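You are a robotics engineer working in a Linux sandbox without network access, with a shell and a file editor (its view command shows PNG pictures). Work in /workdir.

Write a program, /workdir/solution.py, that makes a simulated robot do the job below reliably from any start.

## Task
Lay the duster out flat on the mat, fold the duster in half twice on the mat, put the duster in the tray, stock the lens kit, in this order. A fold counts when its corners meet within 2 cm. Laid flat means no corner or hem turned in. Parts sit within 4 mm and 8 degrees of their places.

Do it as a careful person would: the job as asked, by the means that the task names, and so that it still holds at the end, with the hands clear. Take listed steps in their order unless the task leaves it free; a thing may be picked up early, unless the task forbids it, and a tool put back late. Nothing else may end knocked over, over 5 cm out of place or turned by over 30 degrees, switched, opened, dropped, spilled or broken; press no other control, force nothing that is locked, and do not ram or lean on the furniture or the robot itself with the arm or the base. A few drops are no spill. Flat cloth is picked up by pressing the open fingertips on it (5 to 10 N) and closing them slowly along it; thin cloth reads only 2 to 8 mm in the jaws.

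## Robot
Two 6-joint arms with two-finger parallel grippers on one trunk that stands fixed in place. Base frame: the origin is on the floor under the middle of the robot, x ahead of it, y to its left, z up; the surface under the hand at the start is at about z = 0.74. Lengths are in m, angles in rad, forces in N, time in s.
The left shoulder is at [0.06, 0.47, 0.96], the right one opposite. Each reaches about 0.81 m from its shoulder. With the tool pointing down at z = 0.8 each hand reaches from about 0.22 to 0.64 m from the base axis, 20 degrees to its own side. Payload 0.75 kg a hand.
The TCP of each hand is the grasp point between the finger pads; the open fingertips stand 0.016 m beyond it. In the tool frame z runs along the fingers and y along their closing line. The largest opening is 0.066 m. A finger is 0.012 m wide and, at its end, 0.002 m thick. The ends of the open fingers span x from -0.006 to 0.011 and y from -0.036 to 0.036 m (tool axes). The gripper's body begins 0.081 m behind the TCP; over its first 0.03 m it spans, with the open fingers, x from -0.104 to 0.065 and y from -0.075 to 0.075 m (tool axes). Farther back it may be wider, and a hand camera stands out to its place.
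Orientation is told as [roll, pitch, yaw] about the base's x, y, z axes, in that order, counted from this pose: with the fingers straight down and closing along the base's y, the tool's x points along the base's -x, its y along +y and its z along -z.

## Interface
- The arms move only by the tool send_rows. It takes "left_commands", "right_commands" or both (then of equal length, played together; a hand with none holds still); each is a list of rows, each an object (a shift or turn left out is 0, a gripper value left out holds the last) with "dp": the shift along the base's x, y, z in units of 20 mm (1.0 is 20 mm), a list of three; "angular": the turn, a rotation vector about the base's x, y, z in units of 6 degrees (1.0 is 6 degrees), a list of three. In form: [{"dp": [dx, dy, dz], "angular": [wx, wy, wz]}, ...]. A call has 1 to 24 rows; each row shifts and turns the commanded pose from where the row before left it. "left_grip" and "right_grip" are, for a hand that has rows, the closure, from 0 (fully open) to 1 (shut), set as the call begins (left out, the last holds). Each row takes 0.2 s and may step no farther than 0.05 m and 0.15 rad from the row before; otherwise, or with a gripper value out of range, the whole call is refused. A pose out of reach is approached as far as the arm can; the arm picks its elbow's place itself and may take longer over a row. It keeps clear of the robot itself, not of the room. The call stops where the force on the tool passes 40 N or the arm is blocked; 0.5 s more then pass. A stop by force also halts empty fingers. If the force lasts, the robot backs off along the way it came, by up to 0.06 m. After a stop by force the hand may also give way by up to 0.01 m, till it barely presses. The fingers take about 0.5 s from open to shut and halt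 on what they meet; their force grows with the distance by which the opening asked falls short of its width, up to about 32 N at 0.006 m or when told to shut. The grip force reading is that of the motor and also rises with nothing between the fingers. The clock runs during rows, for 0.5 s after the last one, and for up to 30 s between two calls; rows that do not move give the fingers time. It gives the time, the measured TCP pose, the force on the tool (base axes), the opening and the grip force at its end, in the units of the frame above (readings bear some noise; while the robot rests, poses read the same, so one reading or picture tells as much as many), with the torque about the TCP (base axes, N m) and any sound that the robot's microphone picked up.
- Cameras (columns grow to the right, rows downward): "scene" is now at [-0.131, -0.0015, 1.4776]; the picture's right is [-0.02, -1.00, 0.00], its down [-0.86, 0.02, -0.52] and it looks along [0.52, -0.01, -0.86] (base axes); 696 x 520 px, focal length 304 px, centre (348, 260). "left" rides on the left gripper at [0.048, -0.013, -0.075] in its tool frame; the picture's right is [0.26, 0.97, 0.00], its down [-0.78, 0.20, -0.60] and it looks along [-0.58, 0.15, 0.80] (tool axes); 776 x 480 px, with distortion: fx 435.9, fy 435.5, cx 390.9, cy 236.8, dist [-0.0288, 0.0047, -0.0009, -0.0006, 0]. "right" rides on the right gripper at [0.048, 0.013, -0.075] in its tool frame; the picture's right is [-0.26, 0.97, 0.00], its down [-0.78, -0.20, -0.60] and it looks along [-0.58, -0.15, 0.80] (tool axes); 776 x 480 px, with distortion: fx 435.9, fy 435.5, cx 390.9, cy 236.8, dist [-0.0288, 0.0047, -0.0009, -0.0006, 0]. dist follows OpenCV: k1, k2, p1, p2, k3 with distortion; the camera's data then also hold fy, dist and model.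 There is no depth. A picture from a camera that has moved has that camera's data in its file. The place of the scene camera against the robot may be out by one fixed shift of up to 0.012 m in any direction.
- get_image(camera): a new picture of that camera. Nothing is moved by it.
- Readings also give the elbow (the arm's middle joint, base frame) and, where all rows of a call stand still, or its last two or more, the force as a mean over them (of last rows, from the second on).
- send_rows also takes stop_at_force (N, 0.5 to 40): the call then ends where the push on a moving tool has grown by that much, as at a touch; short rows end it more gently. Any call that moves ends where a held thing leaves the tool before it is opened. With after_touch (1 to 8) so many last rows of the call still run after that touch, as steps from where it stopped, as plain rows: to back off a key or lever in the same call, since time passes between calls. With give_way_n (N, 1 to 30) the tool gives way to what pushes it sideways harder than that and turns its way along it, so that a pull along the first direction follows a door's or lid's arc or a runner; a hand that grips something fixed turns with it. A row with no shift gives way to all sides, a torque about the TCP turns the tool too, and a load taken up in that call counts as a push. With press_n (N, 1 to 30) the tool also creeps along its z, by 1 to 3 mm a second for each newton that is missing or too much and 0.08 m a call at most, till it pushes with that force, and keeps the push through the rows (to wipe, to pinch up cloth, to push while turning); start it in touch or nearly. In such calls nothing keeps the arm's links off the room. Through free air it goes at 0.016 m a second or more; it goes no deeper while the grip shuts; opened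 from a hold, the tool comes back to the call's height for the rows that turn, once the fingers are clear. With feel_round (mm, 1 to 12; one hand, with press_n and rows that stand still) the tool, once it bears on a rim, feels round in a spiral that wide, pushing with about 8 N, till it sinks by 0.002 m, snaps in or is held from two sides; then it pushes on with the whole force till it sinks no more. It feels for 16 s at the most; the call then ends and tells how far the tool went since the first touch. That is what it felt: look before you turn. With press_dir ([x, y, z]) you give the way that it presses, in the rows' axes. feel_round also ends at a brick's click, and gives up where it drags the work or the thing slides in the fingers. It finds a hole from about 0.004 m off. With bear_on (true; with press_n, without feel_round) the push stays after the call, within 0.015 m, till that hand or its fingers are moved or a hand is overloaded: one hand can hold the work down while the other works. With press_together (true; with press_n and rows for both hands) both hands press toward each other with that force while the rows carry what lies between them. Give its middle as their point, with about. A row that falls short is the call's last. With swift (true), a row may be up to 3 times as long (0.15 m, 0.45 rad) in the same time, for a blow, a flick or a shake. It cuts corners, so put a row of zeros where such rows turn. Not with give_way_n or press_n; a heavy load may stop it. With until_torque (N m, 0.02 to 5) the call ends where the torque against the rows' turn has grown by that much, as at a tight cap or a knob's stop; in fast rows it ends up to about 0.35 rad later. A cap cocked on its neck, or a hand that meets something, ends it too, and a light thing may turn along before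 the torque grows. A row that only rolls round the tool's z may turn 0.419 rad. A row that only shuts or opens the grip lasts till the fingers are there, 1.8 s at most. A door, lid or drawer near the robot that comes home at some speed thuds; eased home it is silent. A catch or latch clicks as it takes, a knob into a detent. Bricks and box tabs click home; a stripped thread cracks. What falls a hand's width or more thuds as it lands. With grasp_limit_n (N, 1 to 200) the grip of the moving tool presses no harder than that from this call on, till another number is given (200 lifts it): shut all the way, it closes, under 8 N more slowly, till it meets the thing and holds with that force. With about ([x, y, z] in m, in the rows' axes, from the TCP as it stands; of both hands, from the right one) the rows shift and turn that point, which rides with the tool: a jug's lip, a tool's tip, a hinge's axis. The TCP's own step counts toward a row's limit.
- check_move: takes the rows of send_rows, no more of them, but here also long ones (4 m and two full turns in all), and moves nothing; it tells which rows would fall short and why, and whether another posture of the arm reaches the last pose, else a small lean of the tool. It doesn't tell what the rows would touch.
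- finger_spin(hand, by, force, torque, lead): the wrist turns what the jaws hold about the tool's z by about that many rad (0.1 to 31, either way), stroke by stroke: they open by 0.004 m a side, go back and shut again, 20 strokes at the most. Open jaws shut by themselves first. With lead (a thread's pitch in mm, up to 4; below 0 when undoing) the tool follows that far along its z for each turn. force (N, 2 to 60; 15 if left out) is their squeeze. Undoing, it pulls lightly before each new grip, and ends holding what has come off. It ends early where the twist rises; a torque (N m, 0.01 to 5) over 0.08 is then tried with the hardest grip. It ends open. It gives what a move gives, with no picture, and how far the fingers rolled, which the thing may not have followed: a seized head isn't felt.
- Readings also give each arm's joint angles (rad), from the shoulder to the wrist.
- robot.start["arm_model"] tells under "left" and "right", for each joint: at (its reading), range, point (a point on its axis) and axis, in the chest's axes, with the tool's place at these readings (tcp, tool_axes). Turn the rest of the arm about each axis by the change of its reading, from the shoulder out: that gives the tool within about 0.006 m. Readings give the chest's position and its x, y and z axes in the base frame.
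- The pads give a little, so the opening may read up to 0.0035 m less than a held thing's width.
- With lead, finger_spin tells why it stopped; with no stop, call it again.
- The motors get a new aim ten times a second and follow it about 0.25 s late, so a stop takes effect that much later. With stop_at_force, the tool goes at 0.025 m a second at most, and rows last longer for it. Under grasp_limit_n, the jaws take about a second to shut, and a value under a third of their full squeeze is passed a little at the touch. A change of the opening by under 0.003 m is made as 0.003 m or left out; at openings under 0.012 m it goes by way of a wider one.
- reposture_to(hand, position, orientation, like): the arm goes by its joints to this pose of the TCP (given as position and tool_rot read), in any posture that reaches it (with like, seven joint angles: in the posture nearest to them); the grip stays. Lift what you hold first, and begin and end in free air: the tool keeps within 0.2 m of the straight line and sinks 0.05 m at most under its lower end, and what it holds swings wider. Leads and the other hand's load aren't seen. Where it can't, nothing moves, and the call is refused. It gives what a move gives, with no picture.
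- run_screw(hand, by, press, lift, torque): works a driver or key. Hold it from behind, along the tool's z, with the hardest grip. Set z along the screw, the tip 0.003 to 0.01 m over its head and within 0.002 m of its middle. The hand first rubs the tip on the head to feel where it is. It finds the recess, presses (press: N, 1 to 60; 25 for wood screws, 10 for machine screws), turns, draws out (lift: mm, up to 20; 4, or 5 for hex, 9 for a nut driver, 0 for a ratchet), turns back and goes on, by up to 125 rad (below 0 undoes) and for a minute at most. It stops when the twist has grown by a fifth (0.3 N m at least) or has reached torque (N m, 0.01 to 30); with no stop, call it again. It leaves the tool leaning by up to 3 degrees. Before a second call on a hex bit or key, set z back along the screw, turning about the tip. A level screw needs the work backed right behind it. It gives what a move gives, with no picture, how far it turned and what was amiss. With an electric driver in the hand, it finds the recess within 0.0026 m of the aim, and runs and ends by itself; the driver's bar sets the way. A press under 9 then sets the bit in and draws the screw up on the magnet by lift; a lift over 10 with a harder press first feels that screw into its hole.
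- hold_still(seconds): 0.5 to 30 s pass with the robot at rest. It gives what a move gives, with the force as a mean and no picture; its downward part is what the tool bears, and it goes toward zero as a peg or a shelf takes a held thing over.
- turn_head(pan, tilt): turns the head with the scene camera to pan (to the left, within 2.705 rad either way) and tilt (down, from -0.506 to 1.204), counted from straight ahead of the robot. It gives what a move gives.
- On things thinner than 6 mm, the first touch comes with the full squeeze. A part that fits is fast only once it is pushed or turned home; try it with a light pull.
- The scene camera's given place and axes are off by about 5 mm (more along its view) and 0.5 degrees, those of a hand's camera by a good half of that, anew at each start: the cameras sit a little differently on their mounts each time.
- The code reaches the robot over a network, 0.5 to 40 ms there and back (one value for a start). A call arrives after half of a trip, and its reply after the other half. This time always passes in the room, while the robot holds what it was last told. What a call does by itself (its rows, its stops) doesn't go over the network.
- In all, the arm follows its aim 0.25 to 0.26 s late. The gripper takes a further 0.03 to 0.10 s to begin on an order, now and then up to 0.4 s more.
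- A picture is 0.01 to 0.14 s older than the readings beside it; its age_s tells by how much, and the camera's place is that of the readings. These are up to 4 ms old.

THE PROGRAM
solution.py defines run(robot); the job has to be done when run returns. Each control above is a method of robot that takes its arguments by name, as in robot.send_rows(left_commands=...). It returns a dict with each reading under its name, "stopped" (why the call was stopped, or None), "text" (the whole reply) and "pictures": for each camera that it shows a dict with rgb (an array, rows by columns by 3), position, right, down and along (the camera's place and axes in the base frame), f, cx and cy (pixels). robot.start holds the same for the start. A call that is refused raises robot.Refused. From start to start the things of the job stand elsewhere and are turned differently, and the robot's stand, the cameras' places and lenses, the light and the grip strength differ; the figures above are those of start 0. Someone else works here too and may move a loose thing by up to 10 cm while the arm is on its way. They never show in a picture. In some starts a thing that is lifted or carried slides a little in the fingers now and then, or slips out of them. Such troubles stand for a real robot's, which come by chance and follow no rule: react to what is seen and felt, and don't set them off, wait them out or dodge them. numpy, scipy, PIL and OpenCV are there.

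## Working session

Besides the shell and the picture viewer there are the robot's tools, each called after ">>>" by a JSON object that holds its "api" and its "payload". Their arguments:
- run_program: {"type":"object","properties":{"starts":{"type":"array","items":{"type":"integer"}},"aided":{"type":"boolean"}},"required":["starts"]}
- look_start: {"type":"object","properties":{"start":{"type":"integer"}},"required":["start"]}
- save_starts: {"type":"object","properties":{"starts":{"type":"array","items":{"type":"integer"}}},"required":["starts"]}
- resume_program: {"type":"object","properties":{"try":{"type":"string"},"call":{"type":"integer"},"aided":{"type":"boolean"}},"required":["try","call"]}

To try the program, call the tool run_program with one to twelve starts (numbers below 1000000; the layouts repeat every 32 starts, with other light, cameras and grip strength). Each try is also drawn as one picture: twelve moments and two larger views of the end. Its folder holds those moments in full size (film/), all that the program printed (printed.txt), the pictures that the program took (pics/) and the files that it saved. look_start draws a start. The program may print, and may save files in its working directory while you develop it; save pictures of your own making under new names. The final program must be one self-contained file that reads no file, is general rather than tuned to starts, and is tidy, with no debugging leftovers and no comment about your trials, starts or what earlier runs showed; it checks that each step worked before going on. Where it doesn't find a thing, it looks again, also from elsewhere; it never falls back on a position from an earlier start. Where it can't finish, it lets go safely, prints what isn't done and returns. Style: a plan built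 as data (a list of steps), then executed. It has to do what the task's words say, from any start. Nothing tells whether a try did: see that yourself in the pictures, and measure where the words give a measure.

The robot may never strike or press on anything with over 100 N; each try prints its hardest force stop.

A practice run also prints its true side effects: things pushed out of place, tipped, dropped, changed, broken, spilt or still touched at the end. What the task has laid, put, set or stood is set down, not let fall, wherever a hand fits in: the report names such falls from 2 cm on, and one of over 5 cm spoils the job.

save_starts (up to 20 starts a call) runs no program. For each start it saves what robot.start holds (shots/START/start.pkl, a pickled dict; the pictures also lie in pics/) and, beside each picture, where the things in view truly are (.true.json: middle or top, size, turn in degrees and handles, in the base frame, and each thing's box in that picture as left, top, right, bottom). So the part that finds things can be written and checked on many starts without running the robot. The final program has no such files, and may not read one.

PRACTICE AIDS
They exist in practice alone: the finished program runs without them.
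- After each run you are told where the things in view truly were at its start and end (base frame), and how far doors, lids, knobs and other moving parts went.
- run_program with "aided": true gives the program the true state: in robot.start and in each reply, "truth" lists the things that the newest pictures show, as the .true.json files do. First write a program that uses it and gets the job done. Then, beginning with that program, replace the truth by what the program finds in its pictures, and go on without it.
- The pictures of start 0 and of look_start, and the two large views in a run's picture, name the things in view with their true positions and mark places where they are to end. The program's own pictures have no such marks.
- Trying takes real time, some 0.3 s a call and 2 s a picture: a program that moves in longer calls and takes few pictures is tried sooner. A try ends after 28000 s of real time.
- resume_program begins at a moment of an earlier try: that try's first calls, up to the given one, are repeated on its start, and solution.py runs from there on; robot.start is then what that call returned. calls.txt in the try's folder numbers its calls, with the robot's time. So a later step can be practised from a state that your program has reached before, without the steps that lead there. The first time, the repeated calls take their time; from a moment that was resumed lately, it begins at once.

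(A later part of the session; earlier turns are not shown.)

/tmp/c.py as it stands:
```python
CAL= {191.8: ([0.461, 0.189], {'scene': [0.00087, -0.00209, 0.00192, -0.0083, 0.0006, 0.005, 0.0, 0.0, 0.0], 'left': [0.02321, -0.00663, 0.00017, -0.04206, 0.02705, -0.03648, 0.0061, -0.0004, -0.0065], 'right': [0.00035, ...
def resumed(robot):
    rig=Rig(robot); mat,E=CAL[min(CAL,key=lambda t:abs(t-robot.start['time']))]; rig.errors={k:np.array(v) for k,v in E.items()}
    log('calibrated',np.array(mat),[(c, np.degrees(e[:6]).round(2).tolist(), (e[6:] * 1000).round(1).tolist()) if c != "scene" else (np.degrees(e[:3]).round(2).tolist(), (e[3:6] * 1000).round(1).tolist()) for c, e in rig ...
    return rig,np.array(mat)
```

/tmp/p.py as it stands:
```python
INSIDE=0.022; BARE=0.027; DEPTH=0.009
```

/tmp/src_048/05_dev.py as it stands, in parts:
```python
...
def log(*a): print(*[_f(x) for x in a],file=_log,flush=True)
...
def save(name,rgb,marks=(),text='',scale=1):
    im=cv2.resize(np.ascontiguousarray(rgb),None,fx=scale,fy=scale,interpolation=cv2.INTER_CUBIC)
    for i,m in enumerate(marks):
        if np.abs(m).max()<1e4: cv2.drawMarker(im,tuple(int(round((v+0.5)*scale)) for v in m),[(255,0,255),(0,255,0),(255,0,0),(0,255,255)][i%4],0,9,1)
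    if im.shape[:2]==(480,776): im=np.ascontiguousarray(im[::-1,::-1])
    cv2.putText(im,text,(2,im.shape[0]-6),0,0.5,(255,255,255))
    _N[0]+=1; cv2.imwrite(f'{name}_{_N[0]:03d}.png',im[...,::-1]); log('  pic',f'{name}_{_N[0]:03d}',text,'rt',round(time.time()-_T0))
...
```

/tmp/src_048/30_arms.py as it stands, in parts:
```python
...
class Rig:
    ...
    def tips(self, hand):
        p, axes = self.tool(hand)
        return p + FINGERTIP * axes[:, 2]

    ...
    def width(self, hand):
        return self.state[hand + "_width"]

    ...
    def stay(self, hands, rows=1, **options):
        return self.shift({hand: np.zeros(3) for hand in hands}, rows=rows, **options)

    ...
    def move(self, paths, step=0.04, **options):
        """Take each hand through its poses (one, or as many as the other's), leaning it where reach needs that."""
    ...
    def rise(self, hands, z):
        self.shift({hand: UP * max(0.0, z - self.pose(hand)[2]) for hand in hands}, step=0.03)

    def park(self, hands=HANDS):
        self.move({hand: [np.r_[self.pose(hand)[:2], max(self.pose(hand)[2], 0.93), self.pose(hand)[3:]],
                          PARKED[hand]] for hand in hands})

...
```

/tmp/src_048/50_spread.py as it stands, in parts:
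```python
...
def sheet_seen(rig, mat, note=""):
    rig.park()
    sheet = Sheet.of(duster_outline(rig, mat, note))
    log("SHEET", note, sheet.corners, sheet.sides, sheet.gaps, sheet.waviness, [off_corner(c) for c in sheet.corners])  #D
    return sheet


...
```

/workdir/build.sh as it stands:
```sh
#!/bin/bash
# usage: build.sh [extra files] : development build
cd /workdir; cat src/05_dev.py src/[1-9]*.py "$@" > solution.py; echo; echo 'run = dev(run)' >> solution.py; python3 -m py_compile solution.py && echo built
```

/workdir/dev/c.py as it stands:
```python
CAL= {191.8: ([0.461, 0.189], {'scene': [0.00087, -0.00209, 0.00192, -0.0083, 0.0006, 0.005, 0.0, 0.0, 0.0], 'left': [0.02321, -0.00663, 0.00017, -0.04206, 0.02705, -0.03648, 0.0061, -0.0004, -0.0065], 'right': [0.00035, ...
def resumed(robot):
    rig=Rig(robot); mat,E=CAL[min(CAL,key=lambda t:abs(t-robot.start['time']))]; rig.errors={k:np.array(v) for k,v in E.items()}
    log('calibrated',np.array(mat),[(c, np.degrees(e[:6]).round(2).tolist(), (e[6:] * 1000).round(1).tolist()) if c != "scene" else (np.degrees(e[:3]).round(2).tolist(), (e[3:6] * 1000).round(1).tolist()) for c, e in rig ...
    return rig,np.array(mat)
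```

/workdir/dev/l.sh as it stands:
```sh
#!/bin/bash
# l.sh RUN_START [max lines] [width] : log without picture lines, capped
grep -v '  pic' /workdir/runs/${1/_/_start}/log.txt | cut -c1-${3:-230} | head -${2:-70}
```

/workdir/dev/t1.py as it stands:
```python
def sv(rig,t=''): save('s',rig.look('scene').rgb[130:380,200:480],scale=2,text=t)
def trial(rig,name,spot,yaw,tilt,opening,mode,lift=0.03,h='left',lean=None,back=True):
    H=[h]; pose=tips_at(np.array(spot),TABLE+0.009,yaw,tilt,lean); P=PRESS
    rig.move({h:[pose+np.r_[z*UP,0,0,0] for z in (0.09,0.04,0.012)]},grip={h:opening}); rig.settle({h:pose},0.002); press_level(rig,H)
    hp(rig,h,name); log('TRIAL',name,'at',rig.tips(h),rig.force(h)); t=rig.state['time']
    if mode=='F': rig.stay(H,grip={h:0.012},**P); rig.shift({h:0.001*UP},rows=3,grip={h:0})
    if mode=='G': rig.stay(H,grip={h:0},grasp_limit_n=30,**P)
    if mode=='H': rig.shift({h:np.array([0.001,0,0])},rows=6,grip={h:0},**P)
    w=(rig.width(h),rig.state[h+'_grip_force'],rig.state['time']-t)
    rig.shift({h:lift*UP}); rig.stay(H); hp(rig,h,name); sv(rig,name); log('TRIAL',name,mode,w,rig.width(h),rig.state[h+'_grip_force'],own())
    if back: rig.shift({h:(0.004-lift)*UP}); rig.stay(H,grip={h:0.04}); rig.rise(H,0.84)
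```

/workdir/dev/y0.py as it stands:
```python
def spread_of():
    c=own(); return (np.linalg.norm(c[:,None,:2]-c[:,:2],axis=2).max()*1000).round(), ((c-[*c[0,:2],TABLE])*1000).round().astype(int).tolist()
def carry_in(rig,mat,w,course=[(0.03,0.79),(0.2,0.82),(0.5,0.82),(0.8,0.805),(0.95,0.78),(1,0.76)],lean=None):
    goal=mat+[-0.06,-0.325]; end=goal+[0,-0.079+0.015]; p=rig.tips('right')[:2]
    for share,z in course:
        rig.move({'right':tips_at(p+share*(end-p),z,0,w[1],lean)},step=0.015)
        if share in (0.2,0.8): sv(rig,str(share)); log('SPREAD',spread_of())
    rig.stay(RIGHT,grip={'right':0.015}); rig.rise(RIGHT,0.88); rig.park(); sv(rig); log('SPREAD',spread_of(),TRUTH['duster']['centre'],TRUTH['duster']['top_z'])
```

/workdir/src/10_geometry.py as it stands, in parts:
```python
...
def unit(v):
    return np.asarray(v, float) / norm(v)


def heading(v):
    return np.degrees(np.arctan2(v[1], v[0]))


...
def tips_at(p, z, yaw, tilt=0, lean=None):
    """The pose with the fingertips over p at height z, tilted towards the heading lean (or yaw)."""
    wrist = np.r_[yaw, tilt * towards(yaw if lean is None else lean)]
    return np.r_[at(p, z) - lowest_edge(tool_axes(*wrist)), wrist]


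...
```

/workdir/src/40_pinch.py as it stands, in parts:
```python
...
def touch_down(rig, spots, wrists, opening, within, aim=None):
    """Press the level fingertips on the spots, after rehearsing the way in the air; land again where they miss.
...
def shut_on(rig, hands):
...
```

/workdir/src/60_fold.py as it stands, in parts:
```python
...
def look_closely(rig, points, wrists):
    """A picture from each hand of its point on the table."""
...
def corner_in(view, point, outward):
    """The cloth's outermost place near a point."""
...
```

```bash
cd /workdir && dev/l.sh 064_1 400 200 | grep -v '^  >' | tail -50; python3 dev/m.py 064_1 4 400 p,h,v,s
```

```text
calibrated [0.461, 0.189] [[[0.05, -0.12, 0.11], [-8.3, 0.6, 5.0]], ['left', [1.33, -0.38, 0.01, -2.41, 1.55, -2.09], [6.1, -0.4, -6.5]], ['right', [0.02, -0.58, 0.73, 0.16, -0.22, -0.05], [4.1, 0.7, 
TOP twice A=0.0248 [[[0.474, 0.161, 0.742], [0.474, 0.157, 0.741], [0.468, 0.164, 0.748], [0.475, 0.165, 0.745]], 0.26, 0.765]
SHEET twice [[0.475, 0.166], [0.475, -0.001], [0.323, 0.011], [0.314, 0.165]] [0.166, 0.152, 0.155, 0.161] [0.005, 0.006, 0.01, 0.006] 0.007 [[3, 1], [1, 158], [1, 210], [2, 154]]
EDGE {'left': [0.314, 0.143], 'right': [0.323, 0.033]} {'left': [0.316, 0.143], 'right': [0.323, 0.033]}
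TOUCH ['left', [0.9, 1.5], [0.5, 0.6, 0.7], [-3.1, 2.7, 8.5]] ['right', [-1.6, -3.2], [-0.8, 0.5, 0.1], [-0.7, -2.3, 6.9]]
STEP 0.036 [[2.517, -0.297], [2.018, 1.326]] [12.0, [[0, 0, 1], [0, -4, 0], [-8, 5, 6], [0, 3, 5]]]
STEP 0.028 [[6.099, -1.886], [4.836, 2.422]] [15.0, [[0, 0, 1], [0, -4, 0], [-11, 6, 7], [0, 3, 5]]]
STEP 0.02 [[9.697, -2.082], [6.193, 2.755]] [15.0, [[0, 0, 1], [0, -4, 0], [-12, 5, 8], [0, 2, 5]]]
STEP 0.013 [[11.999, -1.606], [6.892, 3.492]] [14.0, [[0, 0, 1], [0, -4, 0], [-12, 4, 8], [0, 1, 5]]]
MARK 27 [28.0, [[0, 0, 1], [0, -4, 0], [-25, 9, 4], [1, 0, 7]]]
HUNG [[0.498, -0.099, 0.754], [0.495, -0.109, 0.752], [0.536, -0.082, 0.795], [0.544, -0.1, 0.766]] 0.0888 0.0896
DOWN [[0.468, -0.08, 0.745], [0.433, -0.12, 0.745], [0.429, -0.062, 0.745], [0.467, -0.079, 0.75]] 0.0866
SPREAD [59.0, [[0, 0, 4], [-36, -38, 4], [-39, 21, 4], [-1, 2, 9]]]
(1600, 1418)
```

View /workdir/pics/a.png

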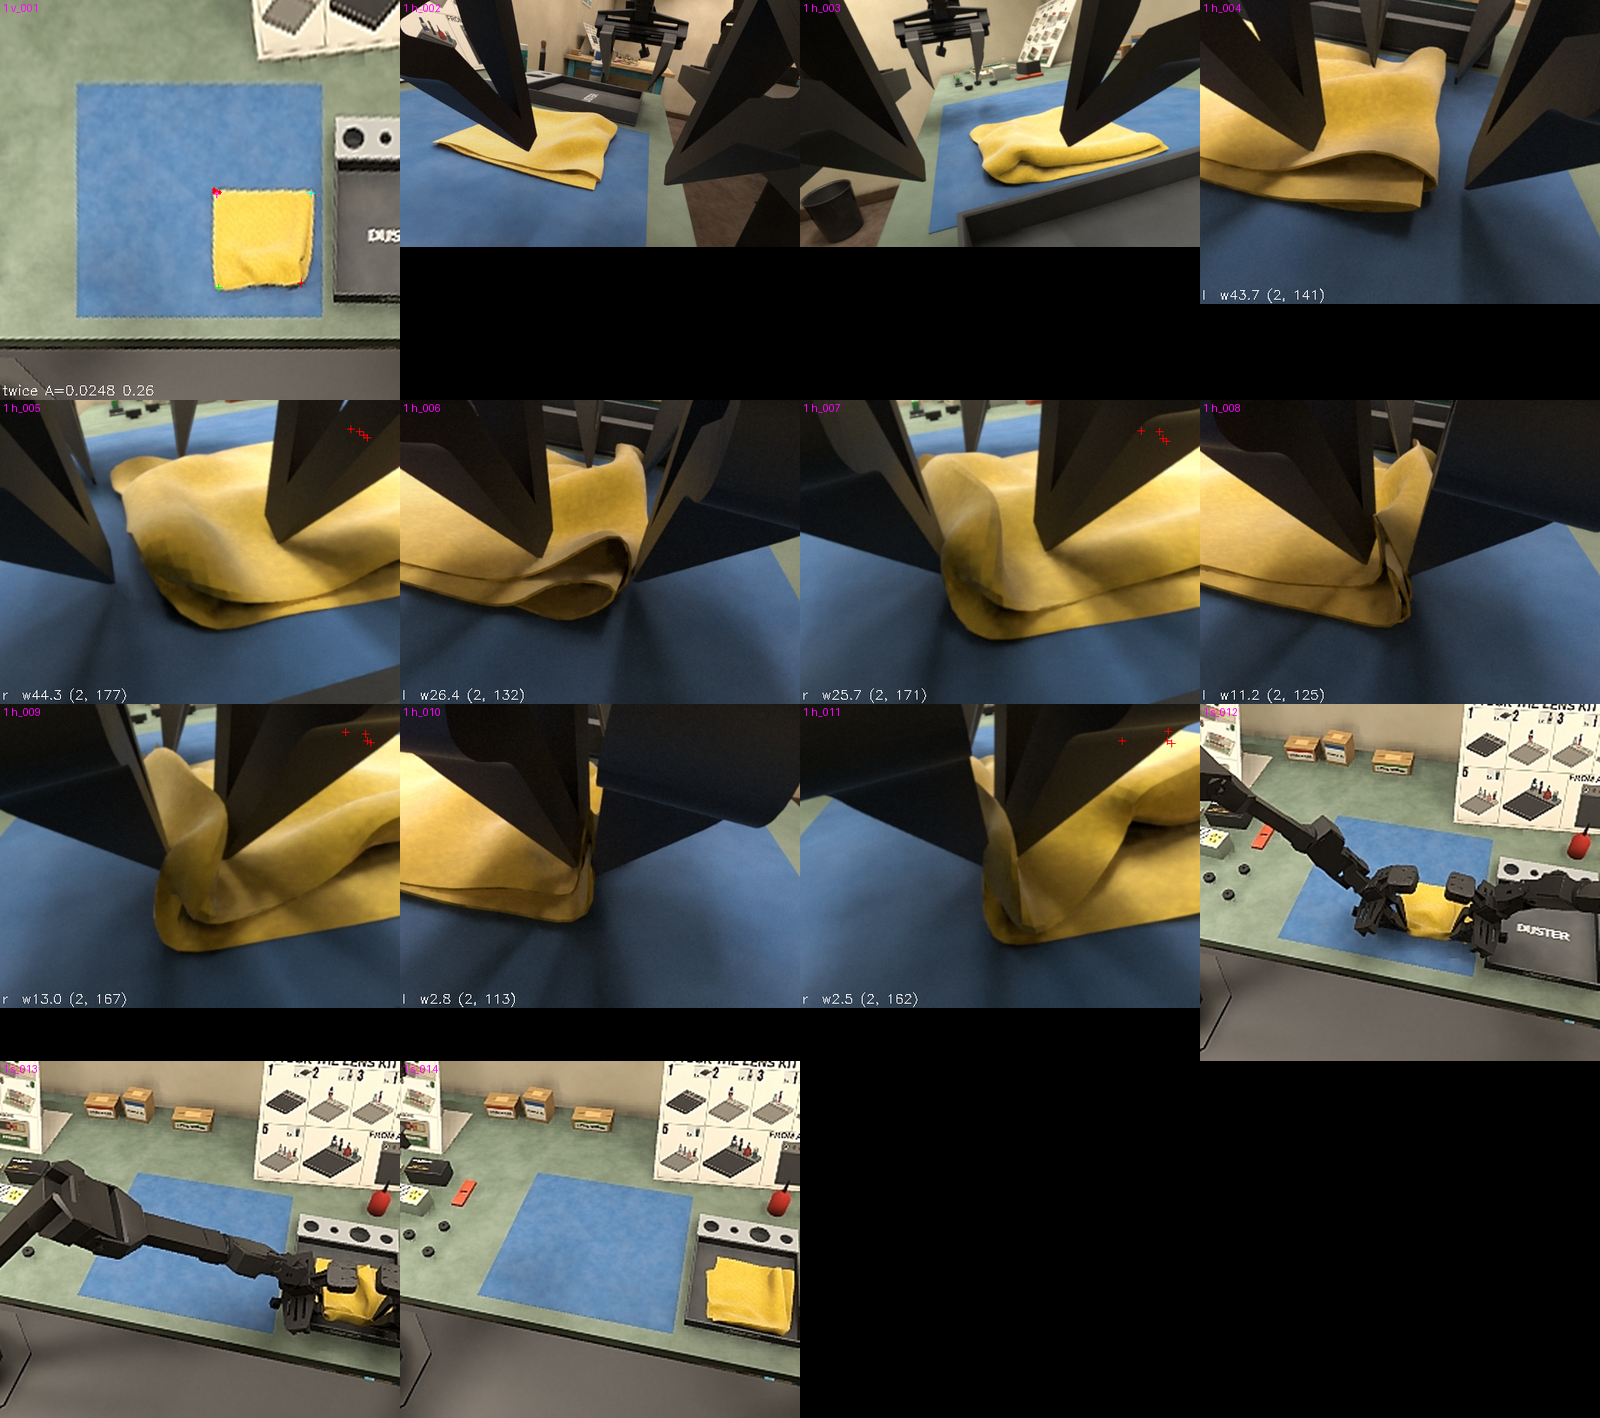

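```bash
cd /workdir && for f in y1 y3 y4; do echo "=== $f"; cat dev/$f.py; done; for r in 045 046 047 048 049; do echo "--- $r"; grep -h SPREAD runs/${r}_start1/log.txt | cut -c1-130; done
```

```text
=== y1
def clamp(rig,hand,edge,outward,wrist,opening=0.045,step_up=0.003,out=0.008):
    touch_down(rig,{hand:edge+outward*(out-opening/2)},{hand:wrist},opening)
    sign=-np.sign(rig.tool(hand)[1][:2,1]@outward)
    def roll(w): return sign*min(20,np.degrees(np.arcsin(min(1,step_up/w))))
    rock(rig,{hand:roll(opening)},2); rock(rig,{hand:roll(opening)},1)
    inner=rig.tips(hand)[:2]-outward*opening/2
    for width in np.r_[np.arange(opening-0.007,0.005,-0.007),0]:
        way=(inner+outward*width/2-rig.tips(hand)[:2])@outward*outward
        spin=at(towards(rig.pose(hand)[3]),0)*np.radians(roll(width+1e-4)-roll_of(rig,hand))
        way=at(way,0)-np.cross(spin,FINGERTIP*rig.tool(hand)[1][:,2])
        rig.send({hand:[(way/2,spin/2)]*2+[(np.zeros(3),np.zeros(3))]},grip={hand:width},**PRESS)
        if width<0.032: hp(rig,hand,f'{roll_of(rig,hand):.1f}/{roll(width+1e-4):.1f}')
    rig.stay([hand],grip={hand:0},grasp_limit_n=30,**PRESS)
def run(robot):
    rig,mat=resumed(robot); sheet=sheet_seen(rig,mat,'twice'); log('SPREAD',spread_of())
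    fl,fr,nr,nl=sheet.corners; edge=(fr+nr)/2; out=towards(heading(fr-nr)-90)
    w=wrist_for('right',edge-0.015*out,heading(fr-nr),20)[1:]
    rig.move({'right':tips_at(edge,0.88,*w)})
    clamp(rig,'right',edge,out,w); log('SPREAD',spread_of()); carry_in(rig,mat,w)
=== y3
def run(robot):
    rig,mat=resumed(robot); print(robot.start['truth'][0] if 0 else TRUTH.get('duster'))
    W={"left": (-180, -36), "right": (0, 36)}
    right, line = rig.tips("right")[:2], (rig.tips("left") - rig.tips("right"))[:2]
    width, begun = norm(line) + 0.002, heading(line)
    sv(rig,'closed'); log('C',own())
    for z in (0.77,0.80,0.84,0.88,0.92):
        rig.move(crest_poses(right, begun, width, z, W),step=0.015); sv(rig,str(z)); log('C',z,own(),span(rig))
    for h in HANDS: save('h',rig.look(h).rgb)
    s=stretch(rig,0.14); sv(rig,'stretched'); log('C',own(),span(rig))
=== y4
RIGHT=['right']
def take_arch(rig,spot,tilt=20,opening=0.055):
    pose=tips_at(spot,TABLE+0.006,0,tilt)
    rig.move({'right':[pose+np.r_[z*UP,0,0,0] for z in (0.1,0.05,0.015)]},grip={'right':opening})
    rig.settle({'right':pose},0.002); hp(rig,'right')
    rig.stay(RIGHT,grip={'right':0},grasp_limit_n=30); rig.stay(RIGHT,rows=3); hp(rig,'right'); log('SPREAD closed',spread_of())
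def run(robot):
    rig,mat=resumed(robot); log('SPREAD',spread_of())
    spot=np.array([0.332,0.068]); take_arch(rig,spot)
    goal=mat+[-0.06,-0.325]
    if MODE=='A':
        end=goal-[0.072,0]
        rig.move({'right':[tips_at(spot+[0.02,0],0.80,0,15),tips_at(spot+[0.08,0],0.93,0,5)]},step=0.02); sv(rig,'hung'); log('SPREAD',spread_of())
        rig.move({'right':tips_at(end+[0.165,0],0.93,0,5)},step=0.02)
        for sh,z,t in [(1,0.15,5),(0.8,0.125,10),(0.45,0.08,20),(0.2,0.04,28),(0,0.012,30)]:
            rig.move({'right':tips_at(end+[0.165*sh,0],TABLE+0.003+z,0,t)},step=0.015)
            if sh in (0.8,0): sv(rig,str(sh)); log('SPREAD',spread_of())
    else:
        end=goal-[0,0.068]
        for p,z,yaw in [(spot+[0,-0.02],0.775,15),(spot+[0.03,-0.07],0.80,50),(np.array([goal[0],-0.06]),0.815,85),(np.array([goal[0],-0.13]),0.81,90),(end+[0,0.015],0.785,90),(end,0.757,90)]:
            rig.move({'right':tips_at(p,z,yaw,20)},step=0.015); sv(rig,str(z)); log('SPREAD',spread_of())
    rig.stay(RIGHT,grip={'right':0.02}); rig.rise(RIGHT,0.88); rig.park(); sv(rig); log('SPREAD',spread_of(),TRUTH['duster'])
--- 045
SPREAD hung [25.0, [[0, 0, 21], [1, 5, 46], [18, -14, 24], [23, -3, 24]]] 0.1175 0.1292
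SPREAD down [37.0, [[0, 0, 0], [-30, -3, 5], [6, -11, 2], [2, -3, 4]]] 0.1289
SPREAD gathered [37.0, [[0, 0, 0], [-31, -5, 3], [6, -10, 2], [2, -4, 3]]] 0.0896
SPREAD [38.0, [[0, 0, 0], [-31, -5, 2], [7, -10, 2], [2, -4, 3]]] 0.781
--- 046
--- 047
SPREAD [38.0, [[0, 0, 0], [-31, -5, 2], [7, -10, 2], [2, -4, 3]]]
SPREAD closed [34.0, [[0, 0, 0], [-31, -7, 3], [3, -12, 6], [3, -8, 5]]]
SPREAD [28.0, [[0, 0, 55], [-3, -15, 61], [0, 12, 75], [8, 11, 64]]]
SPREAD [66.0, [[0, 0, 25], [-16, -63, 25], [7, -3, 22], [11, -3, 18]]]
SPREAD [98.0, [[0, 0, 5], [-33, -92, 3], [-17, -1, 7], [2, -9, 5]]]
SPREAD [98.0, [[0, 0, 4], [-36, -91, 3], [-16, 0, 8], [2, -8, 5]]] {'name': 'duster', 'centre': [0.392, -0.134, 0.757], 'corners':
--- 048
SPREAD [38.0, [[0, 0, 0], [-31, -5, 2], [7, -10, 2], [2, -4, 3]]]
SPREAD closed [35.0, [[0, 0, 0], [-31, -8, 3], [4, -12, 5], [3, -8, 5]]]
SPREAD [32.0, [[0, 0, 0], [-29, -10, 0], [-5, -10, 4], [3, -7, 2]]]
SPREAD [35.0, [[0, 0, 0], [-22, -25, 0], [-4, -14, 3], [6, -4, 1]]]
SPREAD [31.0, [[0, 0, 0], [-3, -30, 0], [3, -16, 3], [5, 0, 1]]]
SPREAD [28.0, [[0, 0, 20], [2, -26, 23], [2, -16, 26], [4, 2, 22]]]
SPREAD [28.0, [[0, 0, 4], [3, -27, 4], [3, -16, 9], [5, 1, 8]]]
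SPREAD [29.0, [[0, 0, 4], [2, -28, 4], [2, -17, 9], [5, 1, 8]]]
SPREAD [29.0, [[0, 0, 4], [0, -28, 4], [0, -16, 9], [5, 1, 9]]] {'name': 'duster', 'centre': [0.405, -0.14, 0.756], 'corners': [[0
--- 049
SPREAD [62.0, [[0, 0, 0], [14, -60, 1], [-17, -12, 4], [-2, 0, 4]]]
```

```bash
cd /workdir && cat > dev/z8.py <<'EOF'
MAXCALLS[0]=200
def run(robot):
    rig,mat=resumed(robot); R=['right']
    sheet=sheet_seen(rig,mat,'twice'); fl,fr,nr,nl=sheet.corners
    inward=unit(fl-nr); h=heading(inward)
    wrist=(h-90,0) if MODE=='A' else (h,0)
    view=look_closely(rig,{'right':nr},{'right':wrist})['right']; save('h',view.rgb)
    tip=corner_in(view,nr,-inward)
    O=0.044 if MODE=='A' else 0.056
    spot=tip+(O/2-0.008)*inward if MODE=='A' else tip+0.016*inward
    touch_down(rig,{'right':spot},{'right':wrist},O,0.004)
    shut_on(rig,R); log('MARK',_calls[0],spread_of())
    goal=mat+[-0.06,-0.325]; p=rig.tips('right')[:2]; end=goal+[0.068,-0.068]
    for q,z,t in [(p+[-0.005,-0.005],0.785,0),(p+[-0.02,-0.05],0.81,20),(goal+[-0.085,0.03],0.815,50),(goal+[-0.04,-0.025],0.81,75),(goal+[0.02,-0.055],0.795,90),(end,0.757,90)]:
        rig.move({'right':tips_at(q,z,wrist[0]+t,0)},step=0.015); sv(rig,str(z)); log('SPREAD',spread_of(),rig.width('right'))
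    rig.stay(R,grip={'right':0.02}); rig.rise(R,0.88); rig.park(); sv(rig); log('SPREAD',spread_of(),TRUTH['duster'])
EOF
sed -i 's/rgb\[130:380,200:480\],scale=2/rgb[150:400,260:580],scale=2/' dev/t1.py
echo "MODE='A'" > /tmp/p.py; ./build.sh dev/c.py dev/t1.py dev/y0.py /tmp/p.py dev/z8.py
```

```text
built
```

>>> {"api": "resume_program", "payload": {"try": "063_start1", "call": 247, "aided": true}}

```text
start 1: the program ran to its end; ended at 376 s after 32 calls; force stops 0; side effects: none; picture: runs/065_start1/film.png
truly, at the start (base frame, m): duster middle [0.448, 0.166, 0.763], its own corners [[0.369, 0.222, 0.741], [0.459, 0.182, 0.742], [0.532, 0.06, 0.741], [0.54, 0.192, 0.742]], 20% lying open; mat top [0.463, 0.189, 0.741], turned -90.0 degrees; tray top [0.403, -0.136, 0.744], turned -90.0 degrees; lens spray bottle middle [0.439, -0.324, 0.788], turned 95.0 degrees; lens brush middle [0.584, -0.278, 0.79], turned -62.0 degrees; air blower middle [0.647, -0.208, 0.79], turned 89.0 degrees; swab tube middle [0.651, -0.292, 0.78], turned 47.0 degrees; tray middle [0.435, -0.136, 0.752], turned -90.0 degrees
truly, at the end (base frame, m): duster middle [0.408, -0.158, 0.748], its own corners [[0.317, -0.1, 0.746], [0.314, -0.098, 0.745], [0.326, -0.117, 0.75], [0.319, -0.099, 0.75]], 25% lying open; mat top [0.463, 0.189, 0.741], turned -90.0 degrees; tray top [0.403, -0.138, 0.744], turned -91.0 degrees; lens spray bottle middle [0.439, -0.324, 0.788], turned 95.0 degrees; lens brush middle [0.584, -0.278, 0.79], turned -62.0 degrees; air blower middle [0.647, -0.208, 0.79], turned 89.0 degrees; swab tube middle [0.651, -0.292, 0.78], turned 47.0 degrees; thumb nut middle [0.348, 0.534, 0.747], turned -90.0 degrees; thumb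 nut middle [0.423, 0.534, 0.747], turned -90.0 degrees; thumb nut middle [0.383, 0.599, 0.747], turned -90.0 degrees; screw terminal middle [0.323, 0.684, 0.756], turned -90.0 degrees; screw terminal middle [0.323, 0.716, 0.756], turned -90.0 degrees; supply module middle [0.473, 0.644, 0.761], turned -95.0 degrees; clamp bar middle [0.538, 0.539, 0.744], turned 0.0 degrees; tray middle [0.435, -0.138, 0.752], turned -91.0 degrees
```

```bash
cd /workdir && dev/l.sh 065_1 400 200 | grep -v '^  >' | tail -30; python3 dev/m.py 065_1 4 400 p,h,s
```

```text
calibrated [0.461, 0.189] [[[0.05, -0.12, 0.11], [-8.3, 0.6, 5.0]], ['left', [1.33, -0.38, 0.01, -2.41, 1.55, -2.09], [6.1, -0.4, -6.5]], ['right', [0.02, -0.58, 0.73, 0.16, -0.22, -0.05], [4.1, 0.7, 
TOP twice A=0.0248 [[[0.474, 0.161, 0.742], [0.474, 0.157, 0.741], [0.468, 0.164, 0.748], [0.475, 0.165, 0.745]], 0.26, 0.765]
SHEET twice [[0.475, 0.166], [0.474, -0.001], [0.323, 0.011], [0.314, 0.165]] [0.166, 0.152, 0.155, 0.161] [0.005, 0.006, 0.01, 0.006] 0.0071 [[3, 1], [1, 158], [1, 210], [2, 154]]
CORNER [0.323, 0.011] [0.325, 0.021] [-149.1, -135.7]
TOUCH ['right', [-0.9, -1.1], [-0.3, 0.3, -0.4], [-2.6, -5.1, 8.0]]
SHUT right [0.339, 0.032, 0.744] [[0.469, 0.16, 0.743], [0.474, 0.157, 0.741], [0.453, 0.153, 0.747], [0.468, 0.161, 0.748]]
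MARK 16 [21.0, [[0, 0, 2], [5, -3, 0], [-16, -7, 6], [-1, 1, 7]]]
SPREAD [24.0, [[0, 0, 2], [7, 0, 0], [-16, -8, 6], [-1, 0, 7]]] 0.0025
SPREAD [24.0, [[0, 0, 2], [7, 1, 0], [-14, -10, 7], [-1, 0, 6]]] 0.0025
SPREAD [22.0, [[0, 0, 2], [5, 5, 0], [-4, -15, 6], [1, 1, 4]]] 0.0025
SPREAD [20.0, [[0, 0, 2], [1, 4, 0], [-3, -16, 14], [-1, 0, 6]]] 0.0025
SPREAD [18.0, [[0, 0, 17], [-1, 3, 17], [5, -14, 15], [0, 2, 17]]] 0.0025
SPREAD [27.0, [[0, 0, 5], [-3, 3, 4], [13, -19, 8], [3, 1, 11]]] 0.0025
SPREAD [22.0, [[0, 0, 5], [-3, 2, 4], [9, -17, 9], [2, 1, 9]]] {'name': 'duster', 'centre': [0.408, -0.158, 0.748], 'corners': [[0.314, -0.098, 0.745], [0.351, -0.239, 0.762], [0.481, -0.221, 0.753], 
(1600, 1024)
```

View /workdir/pics/a.png

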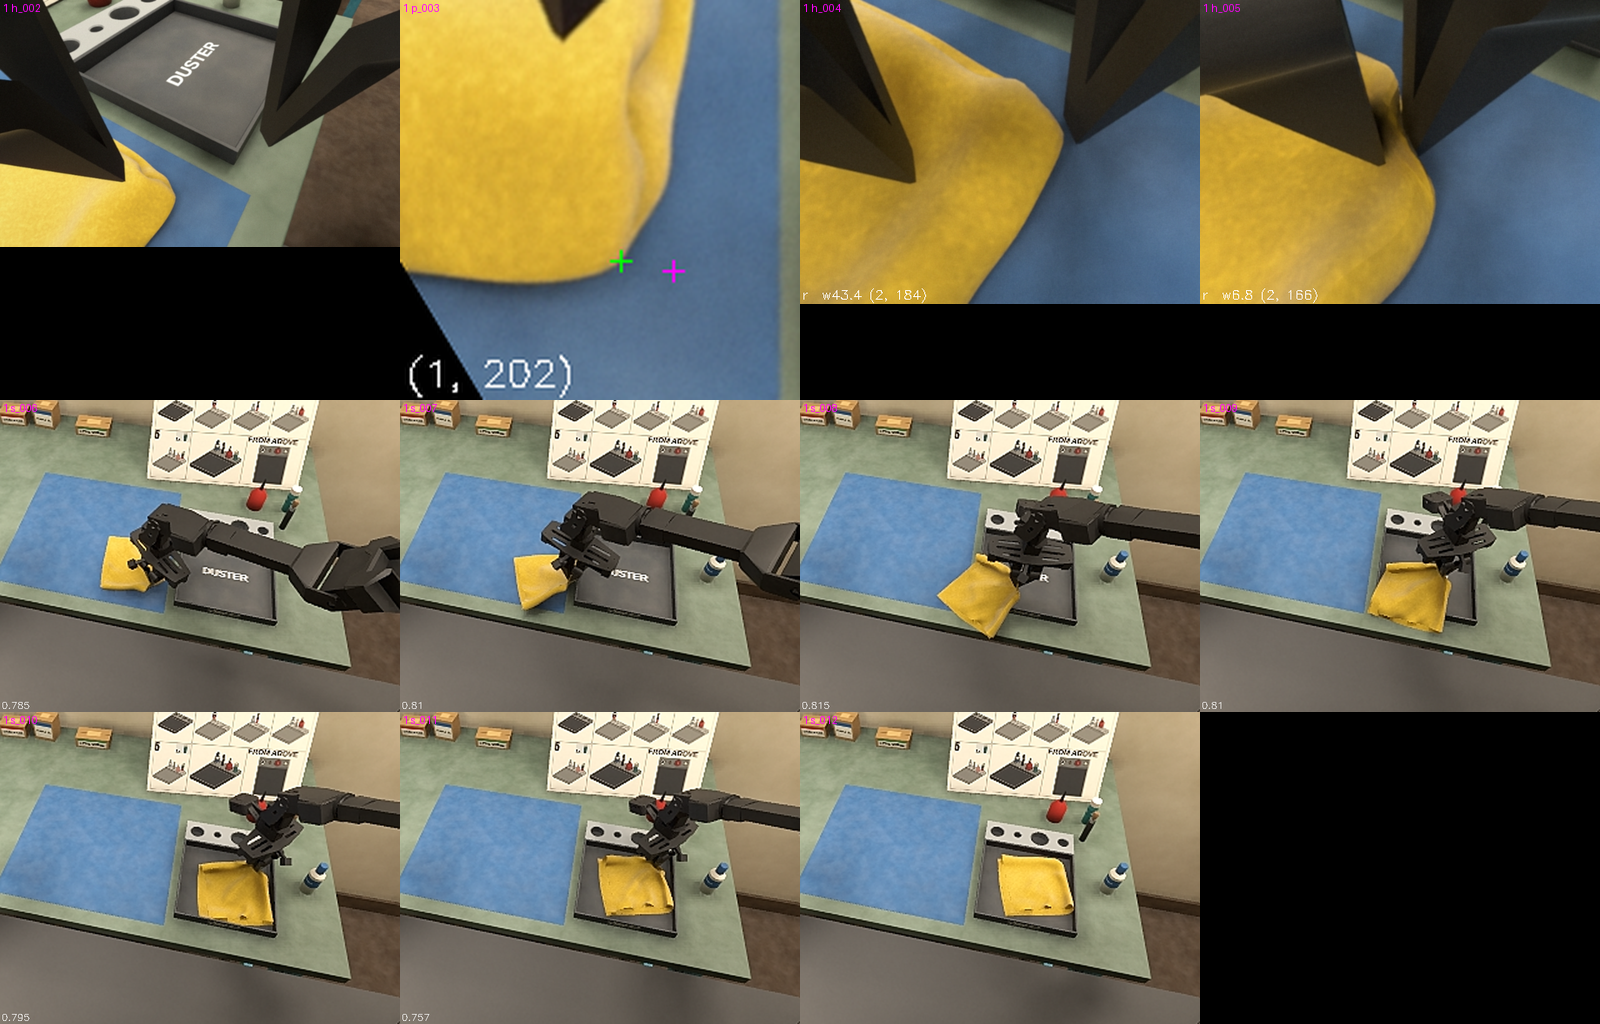

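```bash
cd /workdir && sed -i 's/end=goal+\[0.068,-0.068\]/end=goal+[0.068,-0.060]/; s/goal+\[-0.04,-0.025\]/goal+[-0.04,-0.012]/; s/goal+\[0.02,-0.055\]/goal+[0.02,-0.042]/; s/goal+\[-0.085,0.03\]/goal+[-0.08,0.04]/' dev/z8.py; echo "MODE='B'" > /tmp/p.py; ./build.sh dev/c.py dev/t1.py dev/y0.py /tmp/p.py dev/z8.py
```

```text
built
```

>>> {"api": "resume_program", "payload": {"try": "063_start1", "call": 247, "aided": true}}

```text
start 1: the program ran to its end; ended at 374 s after 32 calls; force stops 0; side effects: none; picture: runs/066_start1/film.png
truly, at the start (base frame, m): duster middle [0.448, 0.166, 0.763], its own corners [[0.369, 0.222, 0.741], [0.459, 0.182, 0.742], [0.532, 0.06, 0.741], [0.54, 0.192, 0.742]], 20% lying open; mat top [0.463, 0.189, 0.741], turned -90.0 degrees; tray top [0.403, -0.136, 0.744], turned -90.0 degrees; lens spray bottle middle [0.439, -0.324, 0.788], turned 95.0 degrees; lens brush middle [0.584, -0.278, 0.79], turned -62.0 degrees; air blower middle [0.647, -0.208, 0.79], turned 89.0 degrees; swab tube middle [0.651, -0.292, 0.78], turned 47.0 degrees; tray middle [0.435, -0.136, 0.752], turned -90.0 degrees
truly, at the end (base frame, m): duster middle [0.413, -0.147, 0.752], its own corners [[0.334, -0.074, 0.746], [0.338, -0.073, 0.745], [0.339, -0.088, 0.752], [0.339, -0.076, 0.751]], 24% lying open; mat top [0.463, 0.189, 0.741], turned -90.0 degrees; tray top [0.403, -0.138, 0.744], turned -91.0 degrees; lens spray bottle middle [0.439, -0.324, 0.788], turned 95.0 degrees; lens brush middle [0.584, -0.278, 0.79], turned -62.0 degrees; air blower middle [0.647, -0.208, 0.79], turned 89.0 degrees; swab tube middle [0.651, -0.292, 0.78], turned 47.0 degrees; thumb nut middle [0.348, 0.534, 0.747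], turned -90.0 degrees; thumb nut middle [0.423, 0.534, 0.747], turned -90.0 degrees; thumb nut middle [0.383, 0.599, 0.747], turned -90.0 degrees; screw terminal middle [0.323, 0.684, 0.756], turned -90.0 degrees; screw terminal middle [0.323, 0.716, 0.756], turned -90.0 degrees; supply module middle [0.473, 0.644, 0.761], turned -95.0 degrees; clamp bar middle [0.538, 0.539, 0.744], turned 0.0 degrees; tray middle [0.435, -0.138, 0.752], turned -91.0 degrees
```

```bash
cd /workdir && dev/l.sh 066_1 400 200 | grep -v '^  >' | tail -13; python3 dev/m.py 066_1 4 400 p,h,s
```

```text
TOP twice A=0.0248 [[[0.474, 0.161, 0.742], [0.474, 0.157, 0.741], [0.468, 0.164, 0.748], [0.475, 0.165, 0.745]], 0.26, 0.765]
SHEET twice [[0.475, 0.166], [0.474, -0.001], [0.323, 0.011], [0.314, 0.165]] [0.166, 0.152, 0.155, 0.161] [0.005, 0.006, 0.01, 0.006] 0.0072 [[3, 1], [1, 158], [1, 210], [2, 154]]
CORNER [0.323, 0.011] [0.331, 0.02] [-143.2, -136.9]
TOUCH ['right', [-0.6, -0.8], [-0.1, -0.1, -0.0], [-1.7, -3.5, 8.0]]
SHUT right [0.34, 0.039, 0.744] [[0.474, 0.156, 0.742], [0.474, 0.152, 0.741], [0.468, 0.157, 0.745], [0.474, 0.157, 0.743]]
MARK 16 [8.0, [[0, 0, 1], [0, -4, 0], [-6, 1, 4], [0, 1, 2]]]
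SPREAD [9.0, [[0, 0, 1], [2, -2, 0], [-6, 1, 4], [0, 0, 2]]] 0.0028
SPREAD [10.0, [[0, 0, 1], [2, -3, 0], [-8, -4, 3], [0, -3, 2]]] 0.0028
SPREAD [16.0, [[0, 0, 1], [3, -1, 0], [-9, -11, 4], [0, -4, 2]]] 0.0028
SPREAD [15.0, [[0, 0, 1], [3, -1, 0], [-6, -13, 8], [1, -3, 2]]] 0.0028
SPREAD [14.0, [[0, 0, 5], [2, 0, 4], [2, -14, 12], [5, -3, 11]]] 0.0028
SPREAD [15.0, [[0, 0, 5], [3, 1, 4], [5, -14, 11], [5, -2, 10]]] 0.0028
SPREAD [15.0, [[0, 0, 5], [4, 1, 4], [5, -14, 11], [5, -2, 10]]] {'name': 'duster', 'centre': [0.413, -0.147, 0.752], 'corners': [[0.334, -0.074, 0.746], [0.354, -0.229, 0.746], [0.485, -0.209, 0.749]
(1600, 1024)
```

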